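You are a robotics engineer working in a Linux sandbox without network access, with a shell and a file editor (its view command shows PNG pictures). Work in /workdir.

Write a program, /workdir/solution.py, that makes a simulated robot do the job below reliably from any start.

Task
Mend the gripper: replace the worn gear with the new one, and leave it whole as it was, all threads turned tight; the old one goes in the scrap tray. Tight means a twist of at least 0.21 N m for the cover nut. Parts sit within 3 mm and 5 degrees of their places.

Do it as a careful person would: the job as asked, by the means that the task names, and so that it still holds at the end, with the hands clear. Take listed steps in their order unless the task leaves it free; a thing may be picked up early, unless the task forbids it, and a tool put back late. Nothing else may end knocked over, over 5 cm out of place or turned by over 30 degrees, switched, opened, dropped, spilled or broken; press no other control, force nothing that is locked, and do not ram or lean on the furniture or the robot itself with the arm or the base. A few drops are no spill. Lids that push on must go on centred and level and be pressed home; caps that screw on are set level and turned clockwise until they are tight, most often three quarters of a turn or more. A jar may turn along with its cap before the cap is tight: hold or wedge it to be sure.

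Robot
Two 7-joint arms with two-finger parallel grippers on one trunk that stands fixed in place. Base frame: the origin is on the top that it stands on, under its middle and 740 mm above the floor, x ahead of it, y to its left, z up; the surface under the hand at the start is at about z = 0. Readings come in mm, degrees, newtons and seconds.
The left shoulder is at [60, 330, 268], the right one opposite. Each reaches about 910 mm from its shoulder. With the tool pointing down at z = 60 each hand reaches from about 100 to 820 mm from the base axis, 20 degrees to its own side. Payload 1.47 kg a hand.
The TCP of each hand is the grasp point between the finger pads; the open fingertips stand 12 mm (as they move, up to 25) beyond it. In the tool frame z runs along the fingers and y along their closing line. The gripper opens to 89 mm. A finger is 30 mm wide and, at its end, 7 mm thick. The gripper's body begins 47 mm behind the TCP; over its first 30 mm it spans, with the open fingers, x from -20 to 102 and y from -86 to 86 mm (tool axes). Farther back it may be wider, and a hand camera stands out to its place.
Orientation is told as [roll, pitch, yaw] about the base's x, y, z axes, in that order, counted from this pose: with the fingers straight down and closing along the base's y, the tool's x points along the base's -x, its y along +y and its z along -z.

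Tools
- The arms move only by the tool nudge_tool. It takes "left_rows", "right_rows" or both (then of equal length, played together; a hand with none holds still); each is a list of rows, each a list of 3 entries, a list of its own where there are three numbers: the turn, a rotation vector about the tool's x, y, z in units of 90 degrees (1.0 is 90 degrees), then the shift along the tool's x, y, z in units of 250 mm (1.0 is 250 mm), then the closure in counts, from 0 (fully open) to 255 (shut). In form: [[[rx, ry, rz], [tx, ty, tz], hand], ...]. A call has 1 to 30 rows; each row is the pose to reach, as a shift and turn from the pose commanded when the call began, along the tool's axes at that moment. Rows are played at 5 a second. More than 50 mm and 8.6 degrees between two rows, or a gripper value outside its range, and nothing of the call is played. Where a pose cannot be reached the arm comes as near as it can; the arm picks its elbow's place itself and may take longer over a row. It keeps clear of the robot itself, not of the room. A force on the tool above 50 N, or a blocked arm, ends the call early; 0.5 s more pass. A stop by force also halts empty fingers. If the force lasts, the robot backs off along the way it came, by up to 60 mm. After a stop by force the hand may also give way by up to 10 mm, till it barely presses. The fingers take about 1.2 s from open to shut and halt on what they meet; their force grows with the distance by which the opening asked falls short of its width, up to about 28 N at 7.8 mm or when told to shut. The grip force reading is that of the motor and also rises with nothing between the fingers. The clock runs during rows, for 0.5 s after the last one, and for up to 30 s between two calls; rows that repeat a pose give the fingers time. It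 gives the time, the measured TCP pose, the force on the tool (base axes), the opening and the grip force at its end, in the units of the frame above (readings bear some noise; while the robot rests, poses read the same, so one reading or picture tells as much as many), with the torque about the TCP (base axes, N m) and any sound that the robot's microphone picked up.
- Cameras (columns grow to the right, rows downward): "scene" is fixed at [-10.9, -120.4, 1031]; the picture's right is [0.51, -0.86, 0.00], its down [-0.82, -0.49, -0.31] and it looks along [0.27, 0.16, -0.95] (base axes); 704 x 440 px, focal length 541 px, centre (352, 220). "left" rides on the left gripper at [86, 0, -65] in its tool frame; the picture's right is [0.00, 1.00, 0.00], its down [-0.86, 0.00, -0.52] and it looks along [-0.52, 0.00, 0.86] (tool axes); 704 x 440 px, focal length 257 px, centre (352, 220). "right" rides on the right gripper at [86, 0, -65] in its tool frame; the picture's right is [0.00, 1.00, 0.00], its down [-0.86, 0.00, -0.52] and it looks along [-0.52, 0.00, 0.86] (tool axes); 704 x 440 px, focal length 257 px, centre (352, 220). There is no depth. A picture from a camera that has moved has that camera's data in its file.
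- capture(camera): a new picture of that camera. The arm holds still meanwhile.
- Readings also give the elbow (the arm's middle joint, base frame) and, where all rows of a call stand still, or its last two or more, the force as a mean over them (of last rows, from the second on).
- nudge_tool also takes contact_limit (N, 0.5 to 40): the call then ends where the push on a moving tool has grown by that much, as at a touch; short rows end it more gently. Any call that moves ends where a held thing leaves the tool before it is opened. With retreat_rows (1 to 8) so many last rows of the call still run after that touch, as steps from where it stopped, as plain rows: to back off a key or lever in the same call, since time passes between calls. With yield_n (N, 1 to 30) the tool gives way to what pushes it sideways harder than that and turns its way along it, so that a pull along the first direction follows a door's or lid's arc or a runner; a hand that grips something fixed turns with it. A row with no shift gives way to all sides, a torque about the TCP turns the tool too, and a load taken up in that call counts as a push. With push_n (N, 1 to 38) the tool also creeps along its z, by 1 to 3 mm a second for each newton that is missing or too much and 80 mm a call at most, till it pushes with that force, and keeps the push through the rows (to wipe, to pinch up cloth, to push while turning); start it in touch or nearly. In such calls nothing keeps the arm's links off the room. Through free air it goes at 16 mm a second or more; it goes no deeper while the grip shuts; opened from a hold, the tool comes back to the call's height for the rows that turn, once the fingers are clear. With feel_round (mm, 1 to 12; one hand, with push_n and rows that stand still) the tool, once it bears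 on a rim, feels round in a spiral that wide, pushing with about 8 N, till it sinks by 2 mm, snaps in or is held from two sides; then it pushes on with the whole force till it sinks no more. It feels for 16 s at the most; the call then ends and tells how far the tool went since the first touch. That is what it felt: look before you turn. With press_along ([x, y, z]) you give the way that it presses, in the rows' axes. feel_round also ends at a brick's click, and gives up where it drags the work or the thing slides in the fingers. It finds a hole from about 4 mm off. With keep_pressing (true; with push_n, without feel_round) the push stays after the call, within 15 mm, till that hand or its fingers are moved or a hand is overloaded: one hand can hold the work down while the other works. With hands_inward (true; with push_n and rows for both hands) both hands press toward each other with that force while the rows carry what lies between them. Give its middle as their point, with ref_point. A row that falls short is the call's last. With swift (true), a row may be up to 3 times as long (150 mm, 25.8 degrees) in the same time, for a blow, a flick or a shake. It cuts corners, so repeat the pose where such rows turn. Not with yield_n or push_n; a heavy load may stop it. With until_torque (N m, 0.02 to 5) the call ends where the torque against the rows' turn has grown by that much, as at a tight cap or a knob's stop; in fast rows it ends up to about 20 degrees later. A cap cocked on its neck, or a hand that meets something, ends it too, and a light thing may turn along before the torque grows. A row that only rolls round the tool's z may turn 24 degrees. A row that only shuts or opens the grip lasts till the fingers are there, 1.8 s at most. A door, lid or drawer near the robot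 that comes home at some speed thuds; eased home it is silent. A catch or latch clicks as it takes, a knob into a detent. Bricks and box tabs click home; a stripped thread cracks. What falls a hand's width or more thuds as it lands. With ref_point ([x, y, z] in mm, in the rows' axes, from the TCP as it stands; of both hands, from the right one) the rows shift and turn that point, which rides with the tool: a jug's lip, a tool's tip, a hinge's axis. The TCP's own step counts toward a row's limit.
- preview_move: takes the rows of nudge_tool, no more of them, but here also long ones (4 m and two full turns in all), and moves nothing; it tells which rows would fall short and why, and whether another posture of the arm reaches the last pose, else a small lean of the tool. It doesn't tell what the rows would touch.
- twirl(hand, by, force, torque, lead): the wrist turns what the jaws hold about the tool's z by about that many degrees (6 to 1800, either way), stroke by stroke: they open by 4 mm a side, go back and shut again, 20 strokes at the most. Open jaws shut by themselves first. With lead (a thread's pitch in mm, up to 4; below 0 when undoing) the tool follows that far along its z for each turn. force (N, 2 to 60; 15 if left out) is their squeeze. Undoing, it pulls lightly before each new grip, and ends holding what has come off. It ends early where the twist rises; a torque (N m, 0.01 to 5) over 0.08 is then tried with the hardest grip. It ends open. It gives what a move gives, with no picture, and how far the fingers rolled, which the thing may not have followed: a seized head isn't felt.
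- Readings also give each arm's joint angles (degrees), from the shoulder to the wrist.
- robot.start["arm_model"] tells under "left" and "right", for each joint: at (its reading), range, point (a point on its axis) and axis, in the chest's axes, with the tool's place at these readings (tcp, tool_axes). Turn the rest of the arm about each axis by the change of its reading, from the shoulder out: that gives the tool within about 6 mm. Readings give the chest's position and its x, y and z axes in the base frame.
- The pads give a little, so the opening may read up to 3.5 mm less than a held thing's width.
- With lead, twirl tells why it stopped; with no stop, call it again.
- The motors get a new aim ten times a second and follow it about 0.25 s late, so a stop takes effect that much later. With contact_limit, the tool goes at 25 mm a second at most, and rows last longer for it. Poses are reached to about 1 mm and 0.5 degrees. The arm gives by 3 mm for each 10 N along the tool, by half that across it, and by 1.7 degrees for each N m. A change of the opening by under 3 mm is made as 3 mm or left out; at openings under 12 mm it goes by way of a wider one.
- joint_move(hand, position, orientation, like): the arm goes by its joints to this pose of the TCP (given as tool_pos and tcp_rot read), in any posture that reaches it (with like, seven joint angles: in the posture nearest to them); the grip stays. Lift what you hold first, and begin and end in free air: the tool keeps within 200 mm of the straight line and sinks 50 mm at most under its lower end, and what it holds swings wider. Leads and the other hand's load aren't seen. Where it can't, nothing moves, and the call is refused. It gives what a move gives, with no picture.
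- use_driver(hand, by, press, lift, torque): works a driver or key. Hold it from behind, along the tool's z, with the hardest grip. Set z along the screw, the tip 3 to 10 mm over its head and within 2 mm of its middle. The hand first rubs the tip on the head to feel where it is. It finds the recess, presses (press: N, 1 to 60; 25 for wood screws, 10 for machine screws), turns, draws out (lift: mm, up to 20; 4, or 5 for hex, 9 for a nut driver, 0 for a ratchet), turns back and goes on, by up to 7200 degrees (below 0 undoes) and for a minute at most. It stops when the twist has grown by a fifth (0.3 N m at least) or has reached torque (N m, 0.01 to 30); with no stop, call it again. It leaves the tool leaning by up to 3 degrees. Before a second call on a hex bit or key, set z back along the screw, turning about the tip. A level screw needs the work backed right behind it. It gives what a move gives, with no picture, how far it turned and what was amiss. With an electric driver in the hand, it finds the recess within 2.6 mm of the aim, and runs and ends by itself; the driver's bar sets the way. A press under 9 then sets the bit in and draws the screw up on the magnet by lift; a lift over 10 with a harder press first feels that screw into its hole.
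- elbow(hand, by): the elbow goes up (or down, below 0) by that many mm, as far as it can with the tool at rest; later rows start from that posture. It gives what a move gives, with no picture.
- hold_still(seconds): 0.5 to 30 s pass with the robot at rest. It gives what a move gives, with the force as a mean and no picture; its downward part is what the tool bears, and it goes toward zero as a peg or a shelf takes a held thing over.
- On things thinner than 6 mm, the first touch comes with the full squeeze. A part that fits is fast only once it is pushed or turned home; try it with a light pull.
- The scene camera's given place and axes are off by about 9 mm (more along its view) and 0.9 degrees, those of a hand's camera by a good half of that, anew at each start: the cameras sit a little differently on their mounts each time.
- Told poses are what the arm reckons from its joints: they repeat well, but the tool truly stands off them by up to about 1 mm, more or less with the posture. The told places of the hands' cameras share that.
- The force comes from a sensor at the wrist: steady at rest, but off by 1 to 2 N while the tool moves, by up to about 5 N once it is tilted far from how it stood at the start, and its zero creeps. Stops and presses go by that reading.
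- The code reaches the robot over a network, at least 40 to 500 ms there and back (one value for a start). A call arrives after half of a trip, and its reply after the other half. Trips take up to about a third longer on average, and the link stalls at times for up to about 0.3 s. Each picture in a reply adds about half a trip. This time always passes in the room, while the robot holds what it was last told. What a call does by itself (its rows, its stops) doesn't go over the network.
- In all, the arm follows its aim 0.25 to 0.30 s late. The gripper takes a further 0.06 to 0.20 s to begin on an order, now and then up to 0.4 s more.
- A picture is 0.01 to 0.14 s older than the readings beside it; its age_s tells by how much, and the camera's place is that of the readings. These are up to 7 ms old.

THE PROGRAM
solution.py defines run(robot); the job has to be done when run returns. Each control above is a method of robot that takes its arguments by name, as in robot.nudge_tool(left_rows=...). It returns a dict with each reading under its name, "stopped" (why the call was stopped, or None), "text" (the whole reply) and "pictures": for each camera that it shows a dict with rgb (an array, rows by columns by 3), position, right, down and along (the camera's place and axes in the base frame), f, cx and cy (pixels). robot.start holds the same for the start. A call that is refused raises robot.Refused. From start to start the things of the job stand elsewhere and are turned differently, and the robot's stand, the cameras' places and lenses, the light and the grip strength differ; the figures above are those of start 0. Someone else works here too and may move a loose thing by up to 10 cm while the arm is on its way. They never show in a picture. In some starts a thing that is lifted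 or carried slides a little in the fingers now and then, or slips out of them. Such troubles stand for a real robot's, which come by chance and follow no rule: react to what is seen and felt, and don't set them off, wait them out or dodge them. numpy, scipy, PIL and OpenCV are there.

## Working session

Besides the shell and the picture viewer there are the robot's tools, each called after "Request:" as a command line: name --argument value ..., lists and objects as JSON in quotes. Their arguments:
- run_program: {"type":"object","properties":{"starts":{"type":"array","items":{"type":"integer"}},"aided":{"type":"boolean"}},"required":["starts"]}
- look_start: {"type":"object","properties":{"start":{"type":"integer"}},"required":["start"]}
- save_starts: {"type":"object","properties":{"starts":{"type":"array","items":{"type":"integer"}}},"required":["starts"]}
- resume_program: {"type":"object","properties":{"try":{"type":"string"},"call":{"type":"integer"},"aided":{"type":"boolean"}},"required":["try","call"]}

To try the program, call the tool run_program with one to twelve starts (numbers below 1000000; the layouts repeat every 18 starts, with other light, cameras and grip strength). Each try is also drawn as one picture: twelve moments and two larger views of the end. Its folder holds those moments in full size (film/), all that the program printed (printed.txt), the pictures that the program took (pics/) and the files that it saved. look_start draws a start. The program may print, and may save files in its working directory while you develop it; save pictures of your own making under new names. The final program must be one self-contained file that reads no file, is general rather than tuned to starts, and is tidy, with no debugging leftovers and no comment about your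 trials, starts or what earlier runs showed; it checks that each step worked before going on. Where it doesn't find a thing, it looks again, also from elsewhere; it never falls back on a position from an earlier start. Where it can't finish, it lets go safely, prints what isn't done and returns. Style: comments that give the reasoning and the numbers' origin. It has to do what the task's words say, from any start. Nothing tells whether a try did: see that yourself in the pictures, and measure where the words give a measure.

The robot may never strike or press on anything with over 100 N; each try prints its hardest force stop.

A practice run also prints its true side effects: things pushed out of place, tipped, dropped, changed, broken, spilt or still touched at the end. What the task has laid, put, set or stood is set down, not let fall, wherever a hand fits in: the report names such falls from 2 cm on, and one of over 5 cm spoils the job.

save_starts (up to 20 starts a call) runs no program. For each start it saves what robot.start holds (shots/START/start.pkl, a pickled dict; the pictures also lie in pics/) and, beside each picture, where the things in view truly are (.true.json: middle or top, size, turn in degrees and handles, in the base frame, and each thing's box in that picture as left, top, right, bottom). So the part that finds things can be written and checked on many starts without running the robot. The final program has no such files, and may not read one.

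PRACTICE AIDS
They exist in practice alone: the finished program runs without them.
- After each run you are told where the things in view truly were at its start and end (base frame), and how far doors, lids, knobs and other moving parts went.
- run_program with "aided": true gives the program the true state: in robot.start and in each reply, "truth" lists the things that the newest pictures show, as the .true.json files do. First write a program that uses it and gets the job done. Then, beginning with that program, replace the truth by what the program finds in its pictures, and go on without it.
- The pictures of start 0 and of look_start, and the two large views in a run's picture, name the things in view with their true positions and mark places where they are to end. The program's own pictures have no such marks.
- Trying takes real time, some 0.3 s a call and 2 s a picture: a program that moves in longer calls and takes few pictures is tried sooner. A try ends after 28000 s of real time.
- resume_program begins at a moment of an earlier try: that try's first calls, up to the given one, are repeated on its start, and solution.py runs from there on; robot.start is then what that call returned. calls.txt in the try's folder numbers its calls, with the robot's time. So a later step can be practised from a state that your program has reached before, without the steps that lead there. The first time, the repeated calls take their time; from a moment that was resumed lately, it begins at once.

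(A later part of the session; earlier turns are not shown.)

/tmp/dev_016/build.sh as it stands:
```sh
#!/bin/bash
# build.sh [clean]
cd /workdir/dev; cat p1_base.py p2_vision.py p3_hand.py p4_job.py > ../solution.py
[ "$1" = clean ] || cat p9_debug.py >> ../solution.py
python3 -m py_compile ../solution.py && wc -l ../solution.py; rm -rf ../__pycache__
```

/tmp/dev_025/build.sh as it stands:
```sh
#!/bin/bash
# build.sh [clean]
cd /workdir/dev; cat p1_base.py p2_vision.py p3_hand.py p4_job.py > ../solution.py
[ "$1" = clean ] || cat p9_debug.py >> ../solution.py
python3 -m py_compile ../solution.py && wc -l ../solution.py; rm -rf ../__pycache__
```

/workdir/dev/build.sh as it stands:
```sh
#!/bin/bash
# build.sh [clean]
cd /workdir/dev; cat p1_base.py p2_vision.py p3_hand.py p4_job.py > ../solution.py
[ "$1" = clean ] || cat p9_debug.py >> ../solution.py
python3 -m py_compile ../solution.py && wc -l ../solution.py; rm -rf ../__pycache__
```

Request:
run_program --starts '[120,123,124,125,126,127,128,129,130,131,132,133]'

```text
start 120: the program ran to its end; ended at 1100 s after 228 calls; force stops 0; side effects: none; picture: runs/049_start120/film.png
truly, at the start (base frame, mm): short jaw middle [316.0, 102.0, 46.0], turned -90.0 degrees; long jaw middle [337.0, 137.0, 46.0], turned -90.0 degrees; new gear middle [397.0, 278.0, 11.0], turned 144.0 degrees; gripper cover middle [375.0, 120.0, 60.0], turned -90.0 degrees; cover nut middle [375.0, 182.0, 63.0], turned -90.0 degrees; cover nut middle [375.0, 58.0, 63.0], turned -90.0 degrees; grip scrap top [335.0, -260.0, 4.0], turned -90.0 degrees; gripper leaflet middle [590.0, 6.0, 133.0], turned -110.0 degrees; scrap tray middle [335.0, -260.0, 15.0], turned -90.0 degrees
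truly, at the end (base frame, mm): short jaw middle [316.0, 102.0, 46.0], turned -90.0 degrees; long jaw middle [337.0, 137.0, 46.0], turned -90.0 degrees; new gear middle [375.0, 120.0, 50.0], turned 151.0 degrees; gripper cover middle [375.0, 120.0, 60.0], turned -90.0 degrees; cover nut middle [375.0, 182.0, 62.0], turned 33.0 degrees; cover nut middle [375.0, 58.0, 62.0], turned -163.0 degrees; worn gear middle [335.0, -260.0, 15.0], turned -130.0 degrees; grip scrap top [335.0, -260.0, 4.0], turned -90.0 degrees; gripper leaflet middle [590.0, 6.0, 133.0], turned -110.0 degrees

start 123: the program ran to its end; ended at 1125 s after 207 calls; force stops 0; side effects: none; picture: runs/049_start123/film.png
truly, at the start (base frame, mm): short jaw middle [216.0, 152.0, 46.0], turned -90.0 degrees; long jaw middle [237.0, 187.0, 46.0], turned -90.0 degrees; new gear middle [253.0, 401.0, 11.0], turned 114.0 degrees; gripper cover middle [275.0, 170.0, 60.0], turned -90.0 degrees; cover nut middle [275.0, 232.0, 63.0], turned -90.0 degrees; cover nut middle [275.0, 108.0, 63.0], turned -90.0 degrees; grip scrap top [235.0, -210.0, 4.0], turned -90.0 degrees; gripper leaflet middle [516.0, 267.0, 133.0], turned -82.0 degrees; scrap tray middle [235.0, -210.0, 15.0], turned -90.0 degrees
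truly, at the end (base frame, mm): short jaw middle [216.0, 152.0, 46.0], turned -90.0 degrees; long jaw middle [237.0, 187.0, 46.0], turned -90.0 degrees; new gear middle [275.0, 170.0, 50.0], turned 60.0 degrees; gripper cover middle [275.0, 169.0, 60.0], turned -90.0 degrees; cover nut middle [275.0, 232.0, 62.0], turned -74.0 degrees; cover nut middle [275.0, 108.0, 62.0], turned -19.0 degrees; worn gear middle [236.0, -210.0, 15.0], turned -121.0 degrees; grip scrap top [235.0, -210.0, 4.0], turned -90.0 degrees; gripper leaflet middle [516.0, 267.0, 133.0], turned -82.0 degrees

start 124: the program ran to its end; ended at 1119 s after 204 calls; force stops 0; side effects: none; picture: runs/049_start124/film.png
truly, at the start (base frame, mm): short jaw middle [316.0, 103.0, 46.0], turned -90.0 degrees; long jaw middle [336.0, 137.0, 46.0], turned -90.0 degrees; new gear middle [446.0, 615.0, 11.0], turned -159.0 degrees; gripper cover middle [375.0, 120.0, 60.0], turned -90.0 degrees; cover nut middle [375.0, 182.0, 63.0], turned -90.0 degrees; cover nut middle [375.0, 58.0, 63.0], turned -90.0 degrees; grip scrap top [335.0, -260.0, 4.0], turned -90.0 degrees; gripper leaflet middle [609.0, 77.0, 133.0], turned -102.0 degrees; scrap tray middle [335.0, -260.0, 15.0], turned -90.0 degrees
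truly, at the end (base frame, mm): short jaw middle [316.0, 102.0, 46.0], turned -90.0 degrees; long jaw middle [336.0, 137.0, 46.0], turned -90.0 degrees; new gear middle [375.0, 120.0, 50.0], turned -151.0 degrees; gripper cover middle [375.0, 121.0, 60.0], turned -90.0 degrees; cover nut middle [375.0, 182.0, 62.0], turned -60.0 degrees; cover nut middle [375.0, 58.0, 62.0], turned -16.0 degrees; gripper leaflet middle [609.0, 77.0, 133.0], turned -102.0 degrees

start 125: the program ran to its end; ended at 1204 s after 210 calls; force stops 0; side effects: none; picture: runs/049_start125/film.png
truly, at the start (base frame, mm): short jaw middle [216.0, 102.0, 46.0], turned -90.0 degrees; long jaw middle [237.0, 137.0, 46.0], turned -90.0 degrees; new gear middle [208.0, 364.0, 11.0], turned -133.0 degrees; gripper cover middle [275.0, 120.0, 60.0], turned -90.0 degrees; cover nut middle [275.0, 182.0, 63.0], turned -90.0 degrees; cover nut middle [275.0, 58.0, 63.0], turned -90.0 degrees; grip scrap top [235.0, -260.0, 4.0], turned -90.0 degrees; gripper leaflet middle [544.0, -6.0, 133.0], turned -89.0 degrees
truly, at the end (base frame, mm): short jaw middle [216.0, 102.0, 46.0], turned -90.0 degrees; long jaw middle [237.0, 137.0, 46.0], turned -90.0 degrees; new gear middle [275.0, 120.0, 50.0], turned -180.0 degrees; gripper cover middle [275.0, 120.0, 60.0], turned -90.0 degrees; cover nut middle [275.0, 182.0, 62.0], turned 3.0 degrees; cover nut middle [275.0, 58.0, 62.0], turned -170.0 degrees; worn gear middle [239.0, -258.0, 15.0], turned -130.0 degrees; grip scrap top [235.0, -260.0, 4.0], turned -90.0 degrees; gripper leaflet middle [544.0, -6.0, 133.0], turned -89.0 degrees

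start 126: the program ran to its end; ended at 545 s after 87 calls; force stops 0; side effects: none; picture: runs/049_start126/film.png
truly, at the start (base frame, mm): short jaw middle [316.0, 103.0, 46.0], turned -90.0 degrees; long jaw middle [336.0, 137.0, 46.0], turned -90.0 degrees; new gear middle [202.0, 304.0, 11.0], turned -178.0 degrees; gripper cover middle [375.0, 120.0, 60.0], turned -90.0 degrees; cover nut middle [375.0, 182.0, 63.0], turned -90.0 degrees; cover nut middle [375.0, 58.0, 63.0], turned -90.0 degrees; grip scrap top [335.0, -260.0, 4.0], turned -90.0 degrees; gripper leaflet middle [608.0, 202.0, 133.0], turned -84.0 degrees; scrap tray middle [335.0, -260.0, 15.0], turned -90.0 degrees
truly, at the end (base frame, mm): short jaw middle [316.0, 103.0, 46.0], turned -90.0 degrees; long jaw middle [336.0, 137.0, 46.0], turned -90.0 degrees; new gear middle [274.0, 259.0, 11.0], turned 174.0 degrees; gripper cover middle [375.0, 120.0, 60.0], turned -90.0 degrees; cover nut middle [375.0, 182.0, 69.0], turned -60.0 degrees; cover nut middle [375.0, -20.0, 8.0], turned 11.0 degrees; grip scrap top [335.0, -260.0, 4.0], turned -90.0 degrees; gripper leaflet middle [608.0, 202.0, 133.0], turned -84.0 degrees
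The second nut has slipped out of the fingers.
Stopped: the fallen second nut cannot be set upright. Not done: take off the second nut, take off the cover, scrap the worn gear, put in the new gear, check the jaws, put on the cover, screw on the first nut, screw on the second nut.

start 127: the program ran to its end; ended at 1188 s after 217 calls; force stops 0; side effects: none; picture: runs/049_start127/film.png
truly, at the start (base frame, mm): short jaw middle [292.0, -128.0, 46.0], turned -45.0 degrees; long jaw middle [282.0, -89.0, 46.0], turned -45.0 degrees; new gear middle [153.0, 227.0, 11.0], turned 8.0 degrees; gripper cover middle [322.0, -74.0, 60.0], turned -45.0 degrees; cover nut middle [278.0, -30.0, 63.0], turned -45.0 degrees; cover nut middle [366.0, -118.0, 63.0], turned -45.0 degrees; grip scrap top [562.0, -371.0, 4.0], turned -45.0 degrees; gripper leaflet middle [566.0, 13.0, 133.0], turned -58.0 degrees; scrap tray middle [562.0, -371.0, 15.0], turned -45.0 degrees
truly, at the end (base frame, mm): short jaw middle [292.0, -128.0, 46.0], turned -45.0 degrees; long jaw middle [282.0, -89.0, 46.0], turned -45.0 degrees; new gear middle [322.0, -74.0, 50.0], turned -16.0 degrees; gripper cover middle [322.0, -74.0, 60.0], turned -45.0 degrees; cover nut middle [278.0, -30.0, 62.0], turned 48.0 degrees; cover nut middle [366.0, -118.0, 62.0], turned 101.0 degrees; worn gear middle [563.0, -372.0, 15.0], turned -94.0 degrees; grip scrap top [562.0, -371.0, 4.0], turned -45.0 degrees; gripper leaflet middle [566.0, 13.0, 133.0], turned -58.0 degrees

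start 128: the program ran to its end; ended at 1082 s after 200 calls; force stops 0; side effects: none; picture: runs/049_start128/film.png
truly, at the start (base frame, mm): short jaw middle [216.0, 102.0, 46.0], turned -90.0 degrees; long jaw middle [237.0, 137.0, 46.0], turned -90.0 degrees; new gear middle [285.0, 369.0, 11.0], turned 107.0 degrees; gripper cover middle [275.0, 120.0, 60.0], turned -90.0 degrees; cover nut middle [275.0, 182.0, 63.0], turned -90.0 degrees; cover nut middle [275.0, 58.0, 63.0], turned -90.0 degrees; grip scrap top [235.0, -260.0, 4.0], turned -90.0 degrees; gripper leaflet middle [512.0, 87.0, 133.0], turned -88.0 degrees
truly, at the end (base frame, mm): short jaw middle [216.0, 102.0, 46.0], turned -90.0 degrees; long jaw middle [237.0, 137.0, 46.0], turned -90.0 degrees; new gear middle [275.0, 120.0, 50.0], turned 59.0 degrees; gripper cover middle [275.0, 120.0, 60.0], turned -90.0 degrees; cover nut middle [275.0, 182.0, 62.0], turned -60.0 degrees; cover nut middle [275.0, 58.0, 62.0], turned -47.0 degrees; worn gear middle [239.0, -258.0, 15.0], turned -130.0 degrees; grip scrap top [235.0, -260.0, 4.0], turned -90.0 degrees; gripper leaflet middle [512.0, 87.0, 133.0], turned -88.0 degrees

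start 129: the program ran to its end; ended at 1133 s after 212 calls; force stops 0; side effects: none; picture: runs/049_start129/film.png
truly, at the start (base frame, mm): short jaw middle [216.0, 102.0, 46.0], turned -90.0 degrees; long jaw middle [237.0, 137.0, 46.0], turned -90.0 degrees; new gear middle [361.0, 267.0, 11.0], turned -174.0 degrees; gripper cover middle [275.0, 120.0, 60.0], turned -90.0 degrees; cover nut middle [275.0, 182.0, 63.0], turned -90.0 degrees; cover nut middle [275.0, 58.0, 63.0], turned -90.0 degrees; grip scrap top [235.0, -260.0, 4.0], turned -90.0 degrees; gripper leaflet middle [558.0, 19.0, 133.0], turned -88.0 degrees
truly, at the end (base frame, mm): short jaw middle [216.0, 102.0, 46.0], turned -90.0 degrees; long jaw middle [237.0, 137.0, 46.0], turned -90.0 degrees; new gear middle [275.0, 119.0, 50.0], turned -150.0 degrees; gripper cover middle [275.0, 120.0, 60.0], turned -90.0 degrees; cover nut middle [275.0, 182.0, 62.0], turned 73.0 degrees; cover nut middle [275.0, 58.0, 62.0], turned -38.0 degrees; worn gear middle [238.0, -258.0, 15.0], turned -131.0 degrees; grip scrap top [235.0, -260.0, 4.0], turned -90.0 degrees; gripper leaflet middle [558.0, 19.0, 133.0], turned -88.0 degrees

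start 130: the program ran to its end; ended at 1096 s after 202 calls; force stops 0; side effects: none; picture: runs/049_start130/film.png
truly, at the start (base frame, mm): short jaw middle [216.0, 103.0, 46.0], turned -90.0 degrees; long jaw middle [236.0, 137.0, 46.0], turned -90.0 degrees; new gear middle [322.0, 532.0, 11.0], turned -122.0 degrees; gripper cover middle [275.0, 120.0, 60.0], turned -90.0 degrees; cover nut middle [275.0, 182.0, 63.0], turned -90.0 degrees; cover nut middle [275.0, 58.0, 63.0], turned -90.0 degrees; grip scrap top [235.0, -260.0, 4.0], turned -90.0 degrees; gripper leaflet middle [527.0, 45.0, 133.0], turned -92.0 degrees
truly, at the end (base frame, mm): short jaw middle [216.0, 102.0, 46.0], turned -90.0 degrees; long jaw middle [237.0, 138.0, 46.0], turned -90.0 degrees; new gear middle [275.0, 120.0, 50.0], turned -87.0 degrees; gripper cover middle [275.0, 120.0, 60.0], turned -90.0 degrees; cover nut middle [275.0, 182.0, 62.0], turned 60.0 degrees; cover nut middle [275.0, 58.0, 62.0], turned -47.0 degrees; worn gear middle [236.0, -259.0, 15.0], turned -131.0 degrees; grip scrap top [235.0, -260.0, 4.0], turned -90.0 degrees; gripper leaflet middle [527.0, 45.0, 133.0], turned -92.0 degrees

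start 131: the program ran to its end; ended at 1090 s after 203 calls; force stops 0; side effects: none; picture: runs/049_start131/film.png
truly, at the start (base frame, mm): short jaw middle [216.0, 102.0, 46.0], turned -90.0 degrees; long jaw middle [237.0, 137.0, 46.0], turned -90.0 degrees; new gear middle [333.0, 354.0, 11.0], turned 125.0 degrees; gripper cover middle [275.0, 120.0, 60.0], turned -90.0 degrees; cover nut middle [275.0, 182.0, 63.0], turned -90.0 degrees; cover nut middle [275.0, 58.0, 63.0], turned -90.0 degrees; grip scrap top [235.0, -260.0, 4.0], turned -90.0 degrees; gripper leaflet middle [551.0, 0.0, 133.0], turned -93.0 degrees; scrap tray middle [235.0, -260.0, 15.0], turned -90.0 degrees
truly, at the end (base frame, mm): short jaw middle [216.0, 102.0, 46.0], turned -90.0 degrees; long jaw middle [237.0, 137.0, 46.0], turned -90.0 degrees; new gear middle [275.0, 120.0, 50.0], turned 179.0 degrees; gripper cover middle [275.0, 119.0, 60.0], turned -90.0 degrees; cover nut middle [275.0, 182.0, 62.0], turned 65.0 degrees; cover nut middle [275.0, 58.0, 62.0], turned -49.0 degrees; worn gear middle [236.0, -259.0, 15.0], turned -131.0 degrees; grip scrap top [235.0, -260.0, 4.0], turned -90.0 degrees; gripper leaflet middle [551.0, 0.0, 133.0], turned -93.0 degrees

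start 132: the program ran to its end; ended at 745 s after 150 calls; force stops 0; side effects: none; picture: runs/049_start132/film.png
truly, at the start (base frame, mm): short jaw middle [216.0, 102.0, 46.0], turned -90.0 degrees; long jaw middle [237.0, 137.0, 46.0], turned -90.0 degrees; new gear middle [265.0, 478.0, 11.0], turned -93.0 degrees; gripper cover middle [275.0, 120.0, 60.0], turned -90.0 degrees; cover nut middle [275.0, 182.0, 63.0], turned -90.0 degrees; cover nut middle [275.0, 58.0, 63.0], turned -90.0 degrees; grip scrap top [235.0, -260.0, 4.0], turned -90.0 degrees; gripper leaflet middle [513.0, 62.0, 133.0], turned -81.0 degrees
truly, at the end (base frame, mm): short jaw middle [216.0, 102.0, 46.0], turned -90.0 degrees; long jaw middle [237.0, 137.0, 46.0], turned -90.0 degrees; new gear middle [285.0, 261.0, 11.0], turned -57.0 degrees; gripper cover middle [276.0, -94.0, 11.0], turned 0.0 degrees; cover nut middle [210.0, -18.0, 8.0], turned -31.0 degrees; cover nut middle [279.0, -20.0, 8.0], turned -43.0 degrees; worn gear middle [275.0, 120.0, 50.0], turned -89.0 degrees; grip scrap top [235.0, -260.0, 4.0], turned -90.0 degrees; gripper leaflet middle [513.0, 62.0, 133.0], turned -81.0 degrees
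The cover has slipped out of the fingers.
The cover has slipped out of the fingers.
The cover has slipped out of the fingers.
The worn gear has slipped out of the fingers.
Stopped: the worn gear is not to be found. Not done: scrap the worn gear, put in the new gear, check the jaws, put on the cover, screw on the first nut, screw on the second nut.

start 133: the program ran to its end; ended at 1128 s after 213 calls; force stops 0; side effects: none; picture: runs/049_start133/film.png
truly, at the start (base frame, mm): short jaw middle [216.0, 102.0, 46.0], turned -90.0 degrees; long jaw middle [237.0, 137.0, 46.0], turned -90.0 degrees; new gear middle [244.0, 457.0, 11.0], turned -163.0 degrees; gripper cover middle [275.0, 120.0, 60.0], turned -90.0 degrees; cover nut middle [275.0, 182.0, 63.0], turned -90.0 degrees; cover nut middle [275.0, 58.0, 63.0], turned -90.0 degrees; grip scrap top [235.0, -260.0, 4.0], turned -90.0 degrees; gripper leaflet middle [512.0, -12.0, 133.0], turned -101.0 degrees
truly, at the end (base frame, mm): short jaw middle [216.0, 103.0, 46.0], turned -90.0 degrees; long jaw middle [237.0, 137.0, 46.0], turned -90.0 degrees; new gear middle [275.0, 119.0, 50.0], turned 148.0 degrees; gripper cover middle [275.0, 120.0, 60.0], turned -90.0 degrees; cover nut middle [275.0, 182.0, 62.0], turned 25.0 degrees; cover nut middle [275.0, 58.0, 62.0], turned -48.0 degrees; worn gear middle [236.0, -260.0, 15.0], turned -130.0 degrees; grip scrap top [235.0, -260.0, 4.0], turned -90.0 degrees; gripper leaflet middle [512.0, -12.0, 133.0], turned -101.0 degrees
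```

View /workdir/runs/049_start126/film.png

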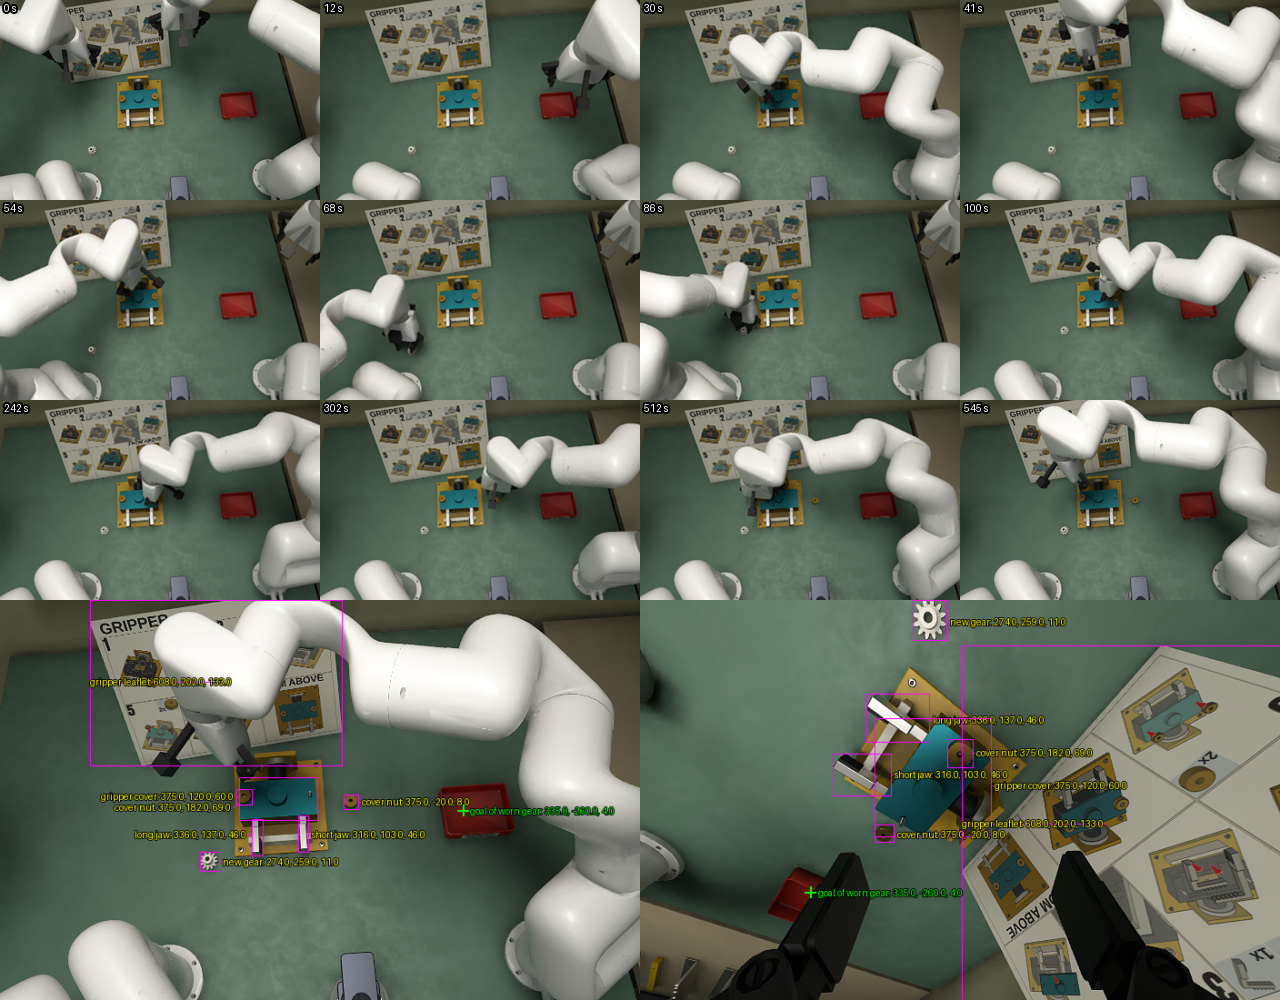

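View /workdir/runs/049_start132/film.png

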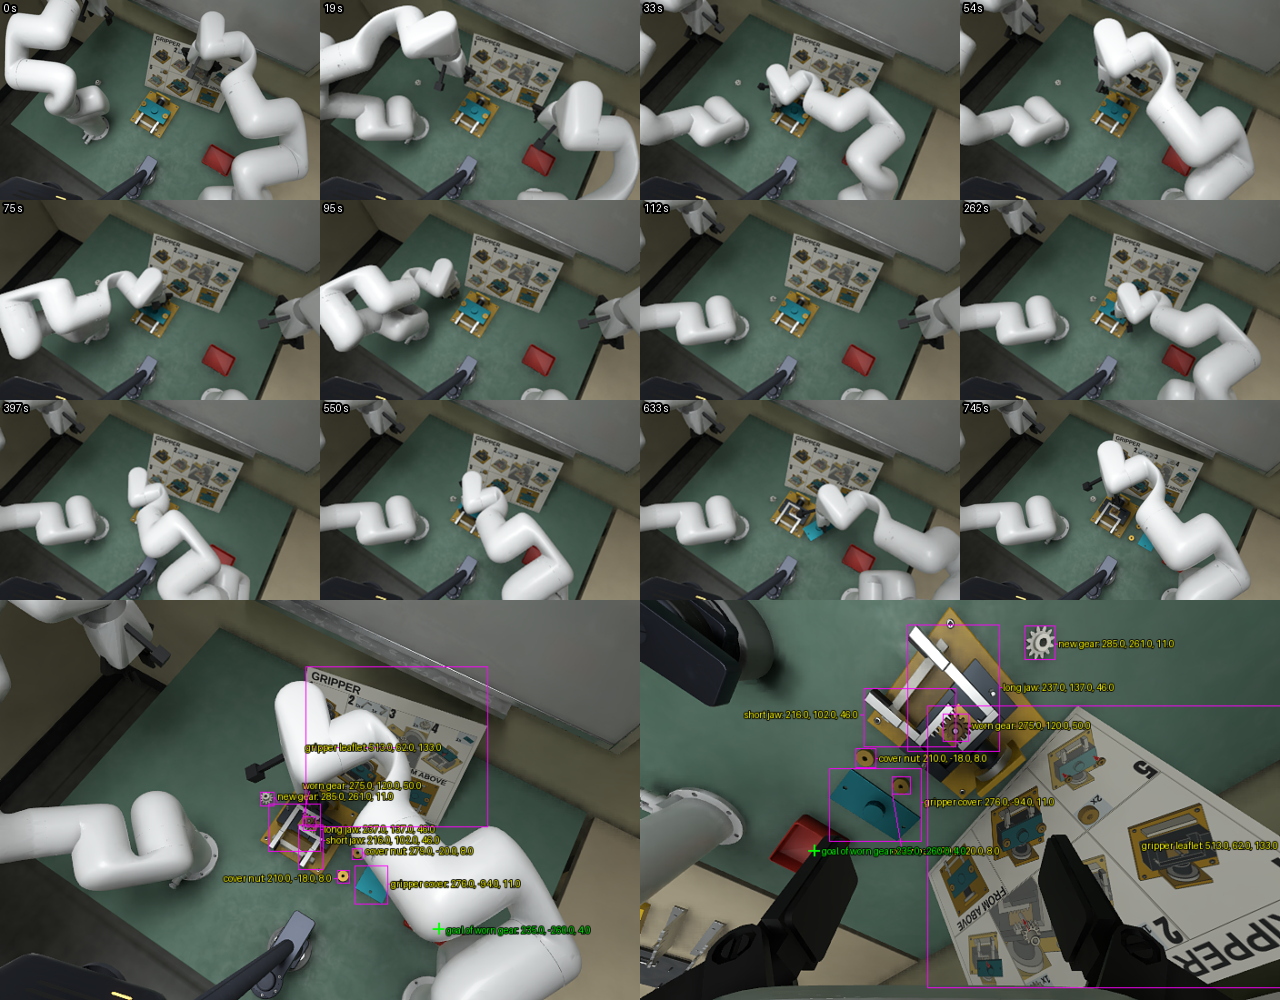

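```bash
cd /workdir; tail -25 runs/049_start126/calls.txt | tr '\n' ';'; echo; tail -80 runs/049_start132/calls.txt | tr '\n' ';'; echo; ls runs/049_start126/pics runs/049_start132/pics | grep png | tr '\n' ' '; cat dev/p2_vision.py
```

```text
63 306.3 s nudge_tool;64 308.6 s nudge_tool;65 377.4 s twirl;66 383.1 s nudge_tool;67 384.8 s nudge_tool;68 453.4 s twirl;69 459.2 s nudge_tool;70 460.5 s nudge_tool;71 511.9 s twirl;72 516.0 s nudge_tool;73 517.5 s nudge_tool;74 520.2 s nudge_tool;75 521.7 s nudge_tool;76 523.3 s nudge_tool;77 524.4 s nudge_tool;78 526.8 s nudge_tool;79 528.3 s nudge_tool;80 533.0 s nudge_tool;81 533.3 s capture;82 536.6 s nudge_tool;83 536.9 s capture;84 540.2 s nudge_tool;85 540.4 s capture;86 543.1 s nudge_tool;87 545.1 s nudge_tool;
71 523.3 s nudge_tool;72 527.8 s nudge_tool;73 529.8 s nudge_tool;74 532.3 s nudge_tool;75 533.9 s nudge_tool;76 535.9 s nudge_tool;77 537.5 s nudge_tool;78 542.2 s nudge_tool;79 544.6 s nudge_tool;80 546.5 s nudge_tool;81 549.9 s nudge_tool;82 553.4 s nudge_tool;83 554.6 s nudge_tool;84 557.0 s nudge_tool;85 558.7 s nudge_tool;86 563.9 s nudge_tool;87 564.1 s capture;88 567.5 s nudge_tool;89 567.8 s capture;90 571.0 s nudge_tool;91 571.3 s capture;92 588.3 s nudge_tool;93 591.2 s nudge_tool;94 595.0 s nudge_tool;95 596.8 s nudge_tool;96 599.5 s nudge_tool;97 600.7 s nudge_tool;98 603.1 s nudge_tool;99 604.8 s nudge_tool;100 608.0 s nudge_tool;101 608.2 s capture;102 611.7 s nudge_tool;103 612.0 s capture;104 615.2 s nudge_tool;105 615.5 s capture;106 632.8 s nudge_tool;107 635.8 s nudge_tool;108 639.7 s nudge_tool;109 641.5 s nudge_tool;110 643.6 s nudge_tool;111 644.8 s nudge_tool;112 647.6 s nudge_tool;113 649.3 s nudge_tool;114 652.6 s nudge_tool;115 652.9 s capture;116 656.2 s nudge_tool;117 656.5 s capture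;118 659.9 s nudge_tool;119 660.2 s capture;120 676.6 s nudge_tool;121 679.6 s nudge_tool;122 683.4 s nudge_tool;123 685.3 s nudge_tool;124 687.9 s nudge_tool;125 690.1 s nudge_tool;126 692.1 s nudge_tool;127 694.9 s nudge_tool;128 696.5 s nudge_tool;129 698.5 s nudge_tool;130 700.1 s nudge_tool;131 702.5 s nudge_tool;132 705.2 s nudge_tool;133 707.0 s nudge_tool;134 709.5 s nudge_tool;135 710.8 s nudge_tool;136 713.2 s nudge_tool;137 714.8 s nudge_tool;138 718.0 s nudge_tool;139 718.3 s capture;140 721.8 s nudge_tool;141 722.0 s capture;142 725.5 s nudge_tool;143 725.7 s capture;144 731.8 s nudge_tool;145 737.0 s nudge_tool;146 737.2 s capture;147 740.7 s nudge_tool;148 740.9 s capture;149 744.2 s nudge_tool;150 744.4 s capture;
000_left.png 000_right.png 000_scene.png 006_left.png 007_right.png 011_right.png 014_right.png 016_right.png 020_right.png 023_right.png 025_right.png 029_right.png 037_left.png 039_left.png 042_left.png 044_left.png 104_right.png 106_right.png 109_right.png 000_left.png 000_right.png 000_scene.png 010_left.png 011_right.png 015_right.png 017_right.png 020_right.png 023_right.png 026_right.png 028_right.png 032_right.png 040_left.png 042_left.png 045_left.png 047_left.png 112_right.png 114_right.png 116_right.png 127_right.png 129_right.png 131_right.png 142_right.png 144_right.png 146_right.png 168_right.png 170_right.png 172_right.png 175_right.png 177_right.png 179_right.png 
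# ---------------------------------------------------------------------------- wire models

# What sets an edge's inner side off from its outer side, as weights of red, green, blue.
ANY, TEAL, YELLOW, RED = (0, 0, 0), (-1, 0, 1), (1, 0, -1), (1, -1, 0)


def ring(radius, count=24, middle=(0, 0)):
    """A shape is an array of points on its rim, each with the outward direction."""
    angles = np.arange(count) * 2 * np.pi / count
    outward = np.c_[np.cos(angles), np.sin(angles)]
    return np.c_[middle + radius * outward, outward]


def polygon(corners, spacing):
    """The shape with these corners, given counter-clockwise."""
    rows = []
    for a, b in zip(np.array(corners, float), np.roll(corners, -1, axis=0)):
        length = np.linalg.norm(b - a)
        count = max(1, round(length / spacing))
        rows += [[*(a + (b - a) * (k + 0.5) / count), (b - a)[1] / length, (a - b)[0] / length]
                 for k in range(count)]
    return np.array(rows)


def rectangle(x0, x1, y0, y1, spacing=6.0):
    return polygon([(x0, y0), (x1, y0), (x1, y1), (x0, y1)], spacing)


def toothed_wheel():
    """Twelve teeth of module 2.5, one of them along x."""
    flank = [(11.7, 2.0), (14.8, 1.8), (17.4, 0.7)]
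    tooth = [(r, -half) for r, half in flank] + flank[::-1]
    return polygon([rot_z(30 * k)[:2, :2] @ point for k in range(12) for point in tooth], 3.0)


def outline(shape, z, colour=ANY, facing=0):
    """Edge samples: point, outward direction, colour, and whether the wall under the edge
    must face the camera (1), face away (-1) or may do either."""
    n = len(shape)
    return np.c_[shape[:, :2], np.full(n, z), shape[:, 2:], np.zeros(n),
                 np.tile(colour, (n, 1)), np.full(n, facing)]


def silhouette(shape, foot, top, colour):
    """A slab ends at its foot on the camera's side and at its top on the far side."""
    return np.vstack([outline(shape, foot, colour, 1), outline(shape, top, colour, -1)])


class Model:
    """Edges to fit, boxes (low corner, high corner) that may hide them, and the share of the
    edges that is enough for a find. A part that can tumble also has its body as discs (radius,
    foot, top), the widest first, and the tilts at which that body comes to rest on a table."""

    def __init__(self, edges, boxes=(), enough=0.55, discs=(), rests=()):
        self.edges = np.vstack(edges)
        self.boxes = np.array(boxes, float).reshape(-1, 2, 3)
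        self.enough, self.discs, self.rests = enough, discs, rests

    def joined(self, other, offset):
        edges = other.edges + np.r_[offset, np.zeros(7)]
        return Model([self.edges, edges], [*self.boxes, *(other.boxes + offset)])


# The parts' walls mirror what is near them, so only the edges of their top faces are used.
# An overturned nut still matches over half of these, an upright one 0.8 or more.
NUT = Model([outline(ring(13.8, 32), 15.8, YELLOW), outline(ring(3.6, 8), 16)], enough=0.68,
            discs=[(13.8, 5, 16), (7.5, 0, 5)], rests=(0, 41, 90, 180))
# Overturned it shows the same rim, here kept at the same height, with the boss above that.
# About half of the boss's edge is found then; on an upright nut, a quarter at the most.
BOSS_TOP = 21.0
NUT_UNDERSIDE = Model([outline(ring(13.8, 32), 15.8, YELLOW), outline(ring(3.4, 16), BOSS_TOP)])
NUT_BOSS = Model([outline(ring(7.7, 24), BOSS_TOP)], enough=0.35)
COVER = Model([outline(rectangle(-38, 38, -73, 73), 5, TEAL), outline(ring(18), 21)],
              [[(-17, -17, 5), (17, 17, 20)]])
GEAR = Model([outline(toothed_wheel(), 10), outline(ring(9), 22), outline(ring(4.5, 12), 22)],
             [[(-8.5, -8.5, 10), (8.5, 8.5, 21)]], discs=[(16.8, 0, 10), (9, 10, 22)], rests=(0, 90, 122, 180))
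# Its corners are rounded, but nothing else is red and of that size.
TRAY = Model([outline(rectangle(-50.4, 50.4, -65.4, 65.4), 30, RED)], enough=0.25)
FAINT = 0.35        # the share of edges that will do where the thing is known to be there

# The fixture's frame has its origin on the table under the gear's pin, x towards the motor
# and y along the two studs.
GEAR_SEAT, PIN_TOP = 39.0, 59.0
COVER_SEAT, NUT_SEAT, THREAD_START, STUD_TOP = 50.0, 55.0, 61.0, 71.0
STUDS = (-62.0, 62.0)
FIXTURE_EXTENT = np.array([(-106, -90), (100, 90)])
FIXTURE_TOP = 76.0
PLATE = Model([silhouette(rectangle(-95, 100, -90, 90), 0, 8, YELLOW)],
              [[(-39, -74, 8), (39, 74, 54)],           # housing
               [(38, -36, 8), (78, 36, 74)],            # motor
               [(76, -42, 8), (90, 42, 78)],            # its bracket
               [(-106, -56, 8), (-38, 56, 55)]])        # jaws and their rail
# The jaws stand here when a gear with a tooth along x meshes with both racks.
JAWS = (-44.0, 44.0)
JAW = Model([outline(rectangle(-104, -56, -5.8, 5.8, 3.0), 56.2)], enough=0.7)
PITCH_RADIUS = 15.0
WHOLE = PLATE.joined(COVER, (0, 0, COVER_SEAT))
for stud, jaw in zip(STUDS, JAWS):
    WHOLE = WHOLE.joined(NUT, (0, stud, NUT_SEAT)).joined(JAW, (0, jaw, 0))


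# ---------------------------------------------------------------------------- pictures

# Top views share one grid: rows run along the base's x, columns along its y.
GRID_CORNER, GRID_STEP, GRID_SHAPE = np.array([-100.0, -900.0]), 2.0, (520, 900)
GRID = GRID_CORNER + GRID_STEP * np.dstack(np.indices(GRID_SHAPE))


def cell_of(place):
    index = np.round((np.asarray(place)[..., :2] - GRID_CORNER) / GRID_STEP).astype(int)
    index = np.clip(index, 0, np.array(GRID_SHAPE) - 1)
    return index[..., 0], index[..., 1]


def tidied(mask, operation, cells):
    return cv2.morphologyEx(np.uint8(mask), operation, np.ones((cells, cells), np.uint8)) > 0


def depth_within(mask):
    """For each grid cell, how far it lies within the mask; below 0 outside it."""
    inside, outside = (cv2.distanceTransform(np.uint8(side), cv2.DIST_L2, 5) for side in (mask, ~mask))
    return (inside - outside) * GRID_STEP


# Colours are told by two tints, log(green / red) and log(green / blue), less those of the
# table. That takes out shadows and the camera's colour cast. Measured: table within 0.06
# (its glare down to -0.15, -0.07), grey (-0.24, -0.08), teal (0.85, -0.22),
# brass (-0.4, 0.5), brown (-0.7, 0.3), red (-1.4, 0).
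COLOURS = {
    "table": lambda a, b: (a > -0.16) & (a < 0.14) & (abs(b) < 0.11),
    "grey": lambda a, b: (a < -0.17) & (a > -0.36) & (b < 0.03) & (b > -0.2),
    "teal": lambda a, b: (a > 0.25) & (b < -0.08),
    "brass": lambda a, b: (a < -0.2) & (a > -1.0) & (b > 0.1),
    "red": lambda a, b: (a < -0.85) & (b < 0.3),
}


def hidden(eye, points, boxes):
    """Which of the points the boxes hide from the eye."""
    rays = (points - eye)[:, None, None] + 1e-9
    cuts = (boxes - eye)[None] / rays
    enter, leave = cuts.min(axis=2).max(axis=2), cuts.max(axis=2).min(axis=2)
    return ((enter < leave) & (enter < 0.995) & (leave > 0)).any(axis=1)


def finger_boxes(opening):
    """Pads, their holders and the links, in the tool's frame, with a millimetre to spare."""
    tip, half = tip_reach(opening), opening / 2
    one = [[(-16, half - 0.5, tip - 25), (16, half + 10, tip + 1)],
           [(-18, half - 0.5, tip - 45), (18, half + 16, tip - 20)],
           [(-20, min(half, 35) - 1, -70), (20, 90, tip - 38)]]
    return np.concatenate([one, np.multiply(one, (1, -1, 1))])


class Shot:
    """A picture of a hand's camera, with the tool's pose at that time."""

    def __init__(self, hand):
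        picture = hand.robot.capture(camera=hand.side)["pictures"][hand.side]
        self.hand, self.p, self.R, self.fingers = hand, hand.p, hand.R, finger_boxes(hand.opening)
        self.f = picture["f"]
        self.centre = np.array([picture["cx"], picture["cy"]]) - 0.5    # pixel 0 is centred on 0.5
        self.rgb = cv2.GaussianBlur(np.float32(picture["rgb"]), (0, 0), 0.6)

    def camera(self, mount=None):
        """Its place and its axes (right, down, along) in the base frame."""
        mount = self.hand.mount if mount is None else mount
        return (self.p + self.R @ (self.hand.camera_place + mount[:3]),
                self.R @ self.hand.camera_axes @ from_rotvec(mount[3:]))

    def project(self, points, mount=None):
        eye, axes = self.camera(mount)
        rays = (points - eye) @ axes
        return self.centre + self.f * rays[..., :2] / np.maximum(rays[..., 2:], 1.0)

    def sample(self, image, points):
        """What an image in this picture's pixels shows at a square of points."""
        return cv2.remap(image, np.float32(np.clip(self.project(points), -9, 9999)), None, cv2.INTER_LINEAR)

    def mask(self, colour, z):
        """Where that colour lies on the grid, if it lies at height z."""
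        log = np.log(cv2.GaussianBlur(self.rgb, (0, 0), 0.8) + 6)
        a, b = log[..., 1] - log[..., 0], log[..., 1] - log[..., 2]
        lit = self.rgb.max(axis=2) > 22             # darker pixels are mostly grain
        if self.hand.table_tint is None:
            green = lit & (a > 0.12) & (a < 0.45) & (b > 0) & (b < 0.3)
            self.hand.table_tint = np.median(a[green]), np.median(b[green])
        found = lit & COLOURS[colour](a - self.hand.table_tint[0], b - self.hand.table_tint[1])
        return self.sample(np.uint8(found), np.dstack([GRID, np.full(GRID_SHAPE, z)])) > 0

    def blobs(self, colour, z, size, slack=0.25):
        """Level poses of the patches of that colour and about that size (width, length)."""
        mask = np.uint8(tidied(self.mask(colour, z), cv2.MORPH_CLOSE, 3))
        poses = []
        for contour in cv2.findContours(mask, cv2.RETR_EXTERNAL, cv2.CHAIN_APPROX_SIMPLE)[0]:
            corners = GRID_CORNER + GRID_STEP * cv2.boxPoints(cv2.minAreaRect(contour))[:, ::-1]
            sides = sorted(np.diff(corners[:3], axis=0), key=np.linalg.norm)
            if np.all(abs(np.linalg.norm(sides, axis=1) - size) < 5 + slack * np.array(size)):
                poses.append(level_pose(corners.mean(axis=0), 0, bearing(sides[0])))
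        return poses

    def circles(self, points, radius):
        """For a level square of points a millimetre apart: how well the edges follow a circle
        round each, up to 1. Directions are squared, so that either side may be the darker."""
        slopes = np.gradient(np.log(self.sample(self.rgb, points) + 20), axis=(0, 1))
        edges = ((slopes[0] + 1j * slopes[1]) ** 2).sum(axis=2)
        span = np.arange(-int(radius) - 2, radius + 2)
        offsets = span[:, None] + 1j * span
        rim = np.exp(-(abs(offsets) - radius) ** 2 - 2j * np.angle(offsets))
        return fftconvolve(edges / (abs(edges) + 0.05 ** 2), rim / abs(rim).sum(), "same").real

    def trace(self, model, pose, mount=None):
        """The model's edges in view: their samples, pixels and outward directions there."""
        axes, eye = axes_of(pose), self.camera(mount)[0]
        edges = model.edges
        points, outward = edges[:, :3] @ axes.T + pose[:3], edges[:, 3:6] @ axes.T
        pixels = self.project(points, mount)
        along = self.project(points + 0.1 * np.cross(axes[:, 2], outward), mount) - pixels
        across = along[:, ::-1] * (1, -1) / (np.linalg.norm(along, axis=1)[:, None] + 1e-9)
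        across *= np.sign(((self.project(points + 0.1 * outward, mount) - pixels) * across).sum(axis=1))[:, None]
        # The gripper's body fills the picture's lowest 25 rows.
        seen = np.all((pixels > 4) & (pixels < 2 * self.centre - (4, 25)), axis=1)
        seen &= edges[:, 9] * ((eye - points) * outward).sum(axis=1) >= 0
        for place, frame, boxes in [(pose[:3], axes, model.boxes), (self.p, self.R, self.fingers)]:
            seen &= ~hidden((eye - place) @ frame, (points - place) @ frame, boxes)
        return edges[seen], pixels[seen], across[seen]

    def contrast(self, edges, pixels, across, offsets):
        """The step in colour over one pixel at these offsets across each edge, relative to
        the brightness there, so that edges in the hand's shadow count too."""
        def colours(shift):
            spots = pixels[:, None] + (offsets[:, None] + shift) * across[:, None]
            sideways = across[:, None, ::-1] * (0.7, -0.7)
            return sum(cv2.remap(self.rgb, np.float32(spots + k * sideways), None, cv2.INTER_CUBIC,
                                 borderMode=cv2.BORDER_REPLICATE) for k in (-1, 0, 1)) / 3
        inner, outer = colours(-0.5), colours(0.5)
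        weights = edges[:, None, 6:9]
        step = np.where(weights.any(axis=2), ((inner - outer) * weights).sum(axis=2),
                        np.linalg.norm(inner - outer, axis=2))
        return step / (inner.mean(axis=(1, 2)) + 20)[:, None]

    def match(self, model, pose, mount, reach):
        """For each edge sample in view, the strongest edge within reach (pixels).
        Gives the samples that have one, its pixel and direction, and the number in view."""
        edges, pixels, across = self.trace(model, pose, mount)
        if not len(edges):
            return edges, pixels, across, 0
        offsets = np.arange(-reach - 0.5, reach + 0.6, 0.5)
        score = self.contrast(edges, pixels, across, offsets)
        best, rows = score[:, 1:-1].argmax(axis=1) + 1, np.arange(len(edges))
        before, peak, after = (score[rows, best + k] for k in (-1, 0, 1))
        good = (peak >= before) & (peak >= after) & (peak > 0.05)       # grain stays under 0.04
        offset = offsets[best] + 0.25 * (before - after) / np.minimum(before - 2 * peak + after, -1e-9)
        return edges[good], (pixels + offset[:, None] * across)[good], across[good], len(edges)


def fit(shots, model, pose, spread, reaches=(3, 2, 1.5), mount_spread=np.zeros(6)):
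    """Moves the model onto the pictures' edges, looking for them within ever smaller reaches.
    The spreads say how far the pose and the camera's mount may be off; 0 holds a value fast.
    Gives the pose, the mount and the share of the edges in view that lie within 0.7 pixels."""
    first, spread = np.r_[pose, shots[0].hand.mount], np.r_[spread, mount_spread]
    free = np.flatnonzero(spread)
    values = first.copy()

    def misses(values):
        axes = axes_of(values)
        return np.concatenate([
            ((shot.project(edges[:, :3] @ axes.T + values[:3], values[6:]) - pixels) * across).sum(axis=1)
            for shot, (edges, pixels, across, _) in zip(shots, matches)])

    for reach in reaches:
        matches = [shot.match(model, values[:6], values[6:], reach) for shot in shots]
        miss = misses(values)
        slopes = np.stack([(misses(values + 1e-3 * np.eye(12)[i]) - miss) / 1e-3 for i in free], axis=1)
        # The edges' errors are not independent; together they weigh like errors of one pixel.
        stiffness, step = spread[free] ** -2.0, np.zeros(len(free))
        for scale in np.geomspace(reach / 2, max(0.3, reach / 12), 6):
            weights = 1 / (1 + ((miss + slopes @ step) / scale) ** 2)       # stray edges fade out
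            step = -np.linalg.solve(slopes.T @ (weights[:, None] * slopes) + np.diag(stiffness),
                                    slopes.T @ (weights * miss) + stiffness * (values - first)[free])
        values[free] += step
    in_view = sum(match[3] for match in matches)
    return values[:6], values[6:], np.sum(abs(misses(values)) < 0.7) / max(in_view, 20)


def best_of(shots, model, poses):
    """The pose whose edges show the most contrast: a start for a fit among look-alike edges."""
    def strength(shot, pose):
        edges, pixels, across = shot.trace(model, pose)
        return np.minimum(shot.contrast(edges, pixels, across, np.zeros(1)), 0.3).mean() if len(edges) else 0
    return max(poses, key=lambda pose: sum(strength(shot, pose) for shot in shots))


def fit_top(shots, part, twins):
    """The pose of a fallen part that lies about level, on whatever it has landed; or None.
    Its model is fitted where the pictures agree best on a circle like its round top."""
    top = part.model.edges[:, 2].max()
    z, x, y = np.mgrid[top:top + FIXTURE_TOP:2.5, -100:101, -100:101]
    points = np.stack([part.pose[0] + x, part.pose[1] + y, z], axis=-1)
    votes = np.array([sum(shot.circles(level, part.width / 2) for shot in shots) for level in points])
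    turns = [np.r_[0, 0, 0, tilts, yaw] for tilts in itertools.product(range(-40, 41, 10), repeat=2)
             for yaw in range(0, part.period or 1, 6) if math.hypot(*tilts) < 45]
    best, most = None, 0.55
    for _ in range(6):
        middle = points.reshape(-1, 3)[votes.argmax()]
        votes[np.linalg.norm(points - middle, axis=-1) < 15] = 0
        poses = [np.r_[middle - top * axes_of(turn)[:, 2], turn[3:]] for turn in turns]
        for model in (NUT, NUT_UNDERSIDE) if part.model is NUT else (part.model,):
            pose, _, support = fit(shots, model, best_of(shots, model, poses),
                                   (4, 4, 4, 10, 10, 8 if part.period else 0), (5, 3, 2, 1.5, 1.5))
            if support > most and tilt_of(pose) < 45 and all(math.dist(pose[:3], twin[:3]) > 12 for twin in twins):
                best, most = pose, support
    if best is not None and part.model is NUT:
        if fit(shots, NUT_BOSS, best, (0.5, 0.5, 0.5, 0, 0, 0), (2, 1.5))[2] > NUT_BOSS.enough:
            return overturned(best, BOSS_TOP)
    return best


def fit_body(shots, part, allowed):
    """The pose of a part that lies on the table, on the allowed cells, in any way; or None.
    It is the pose whose body covers most of the part's colour and least of the table's."""
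    level = 10.0
    gains = [np.float32(shot.mask(part.colour, level) & allowed) - shot.mask("table", level) for shot in shots]
    row, column = np.unravel_index(cv2.blur(sum(gains), (11, 11))[25:-25, 25:-25].argmax(), np.array(GRID_SHAPE) - 50)
    windows = [gain[row:row + 51, column:column + 51] for gain in gains]
    body = np.array([[(*point[:2], z) for point in ring(radius) for z in ends] for radius, *ends in part.model.discs])
    best, most = None, 0.45 * len(shots) * math.pi * (part.radius / GRID_STEP) ** 2
    for tilt, heading in itertools.product(part.model.rests, range(0, 360, 10)):
        pose = np.r_[GRID[row + 25, column + 25], 0, rot_z(heading)[:2, 1] * tilt, 0]
        points = body @ axes_of(pose).T
        pose[:3] -= (*points[0].mean(axis=0)[:2], points[..., 2].min())
        score = 0
        for shot, window in zip(shots, windows):
            eye = shot.camera()[0]
            rays = pose[:3] + points - eye
            shadows = (eye + rays * (level - eye[2]) / rays[..., 2:])[..., :2] - GRID[row + 5, column + 5]
            stencil = np.zeros((164, 164), np.float32)      # 41 cells, drawn four times as fine
            for shadow in shadows:
                cv2.fillConvexPoly(stencil, cv2.convexHull(np.int32(shadow[:, ::-1] / GRID_STEP * 4 + 2)), 1)
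            stencil = cv2.resize(stencil, (41, 41), interpolation=cv2.INTER_AREA)
            score += cv2.matchTemplate(window, stencil, cv2.TM_CCORR)
        if score.max() > most:
            pose[:2] += GRID_STEP * (np.array(np.unravel_index(score.argmax(), score.shape)) - 5)
            best, most = pose, score.max()
    return best
```

```bash
cd /workdir; dev/build.sh
```

```text
1494 ../solution.py
```

Request:
run_program --starts '[126,132]'

```text
start 126: the program ran to its end; ended at 1151 s after 228 calls; force stops 0; side effects: none; picture: runs/050_start126/film.png
truly, at the start (base frame, mm): short jaw middle [316.0, 103.0, 46.0], turned -90.0 degrees; long jaw middle [336.0, 137.0, 46.0], turned -90.0 degrees; new gear middle [202.0, 304.0, 11.0], turned -178.0 degrees; gripper cover middle [375.0, 120.0, 60.0], turned -90.0 degrees; cover nut middle [375.0, 182.0, 63.0], turned -90.0 degrees; cover nut middle [375.0, 58.0, 63.0], turned -90.0 degrees; grip scrap top [335.0, -260.0, 4.0], turned -90.0 degrees; gripper leaflet middle [608.0, 202.0, 133.0], turned -84.0 degrees; scrap tray middle [335.0, -260.0, 15.0], turned -90.0 degrees
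truly, at the end (base frame, mm): short jaw middle [316.0, 102.0, 46.0], turned -90.0 degrees; long jaw middle [337.0, 138.0, 46.0], turned -90.0 degrees; new gear middle [375.0, 120.0, 50.0], turned 151.0 degrees; gripper cover middle [374.0, 119.0, 60.0], turned -90.0 degrees; cover nut middle [375.0, 182.0, 62.0], turned -116.0 degrees; cover nut middle [375.0, 58.0, 62.0], turned -14.0 degrees; worn gear middle [334.0, -260.0, 15.0], turned -130.0 degrees; grip scrap top [335.0, -260.0, 4.0], turned -90.0 degrees; gripper leaflet middle [608.0, 202.0, 133.0], turned -84.0 degrees
calls 228 t 1151.2

start 132: the program ran to its end; ended at 1252 s after 247 calls; force stops 0; side effects: none; picture: runs/050_start132/film.png
truly, at the start (base frame, mm): short jaw middle [216.0, 102.0, 46.0], turned -90.0 degrees; long jaw middle [237.0, 137.0, 46.0], turned -90.0 degrees; new gear middle [265.0, 478.0, 11.0], turned -93.0 degrees; gripper cover middle [275.0, 120.0, 60.0], turned -90.0 degrees; cover nut middle [275.0, 182.0, 63.0], turned -90.0 degrees; cover nut middle [275.0, 58.0, 63.0], turned -90.0 degrees; grip scrap top [235.0, -260.0, 4.0], turned -90.0 degrees; gripper leaflet middle [513.0, 62.0, 133.0], turned -81.0 degrees
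truly, at the end (base frame, mm): short jaw middle [216.0, 103.0, 46.0], turned -90.0 degrees; long jaw middle [237.0, 137.0, 46.0], turned -90.0 degrees; new gear middle [275.0, 119.0, 50.0], turned -62.0 degrees; gripper cover middle [275.0, 120.0, 60.0], turned -90.0 degrees; cover nut middle [275.0, 182.0, 62.0], turned 74.0 degrees; cover nut middle [275.0, 58.0, 62.0], turned -44.0 degrees; worn gear middle [239.0, -259.0, 15.0], turned -121.0 degrees; gripper leaflet middle [513.0, 62.0, 133.0], turned -81.0 degrees
calls 247 t 1252.2
```

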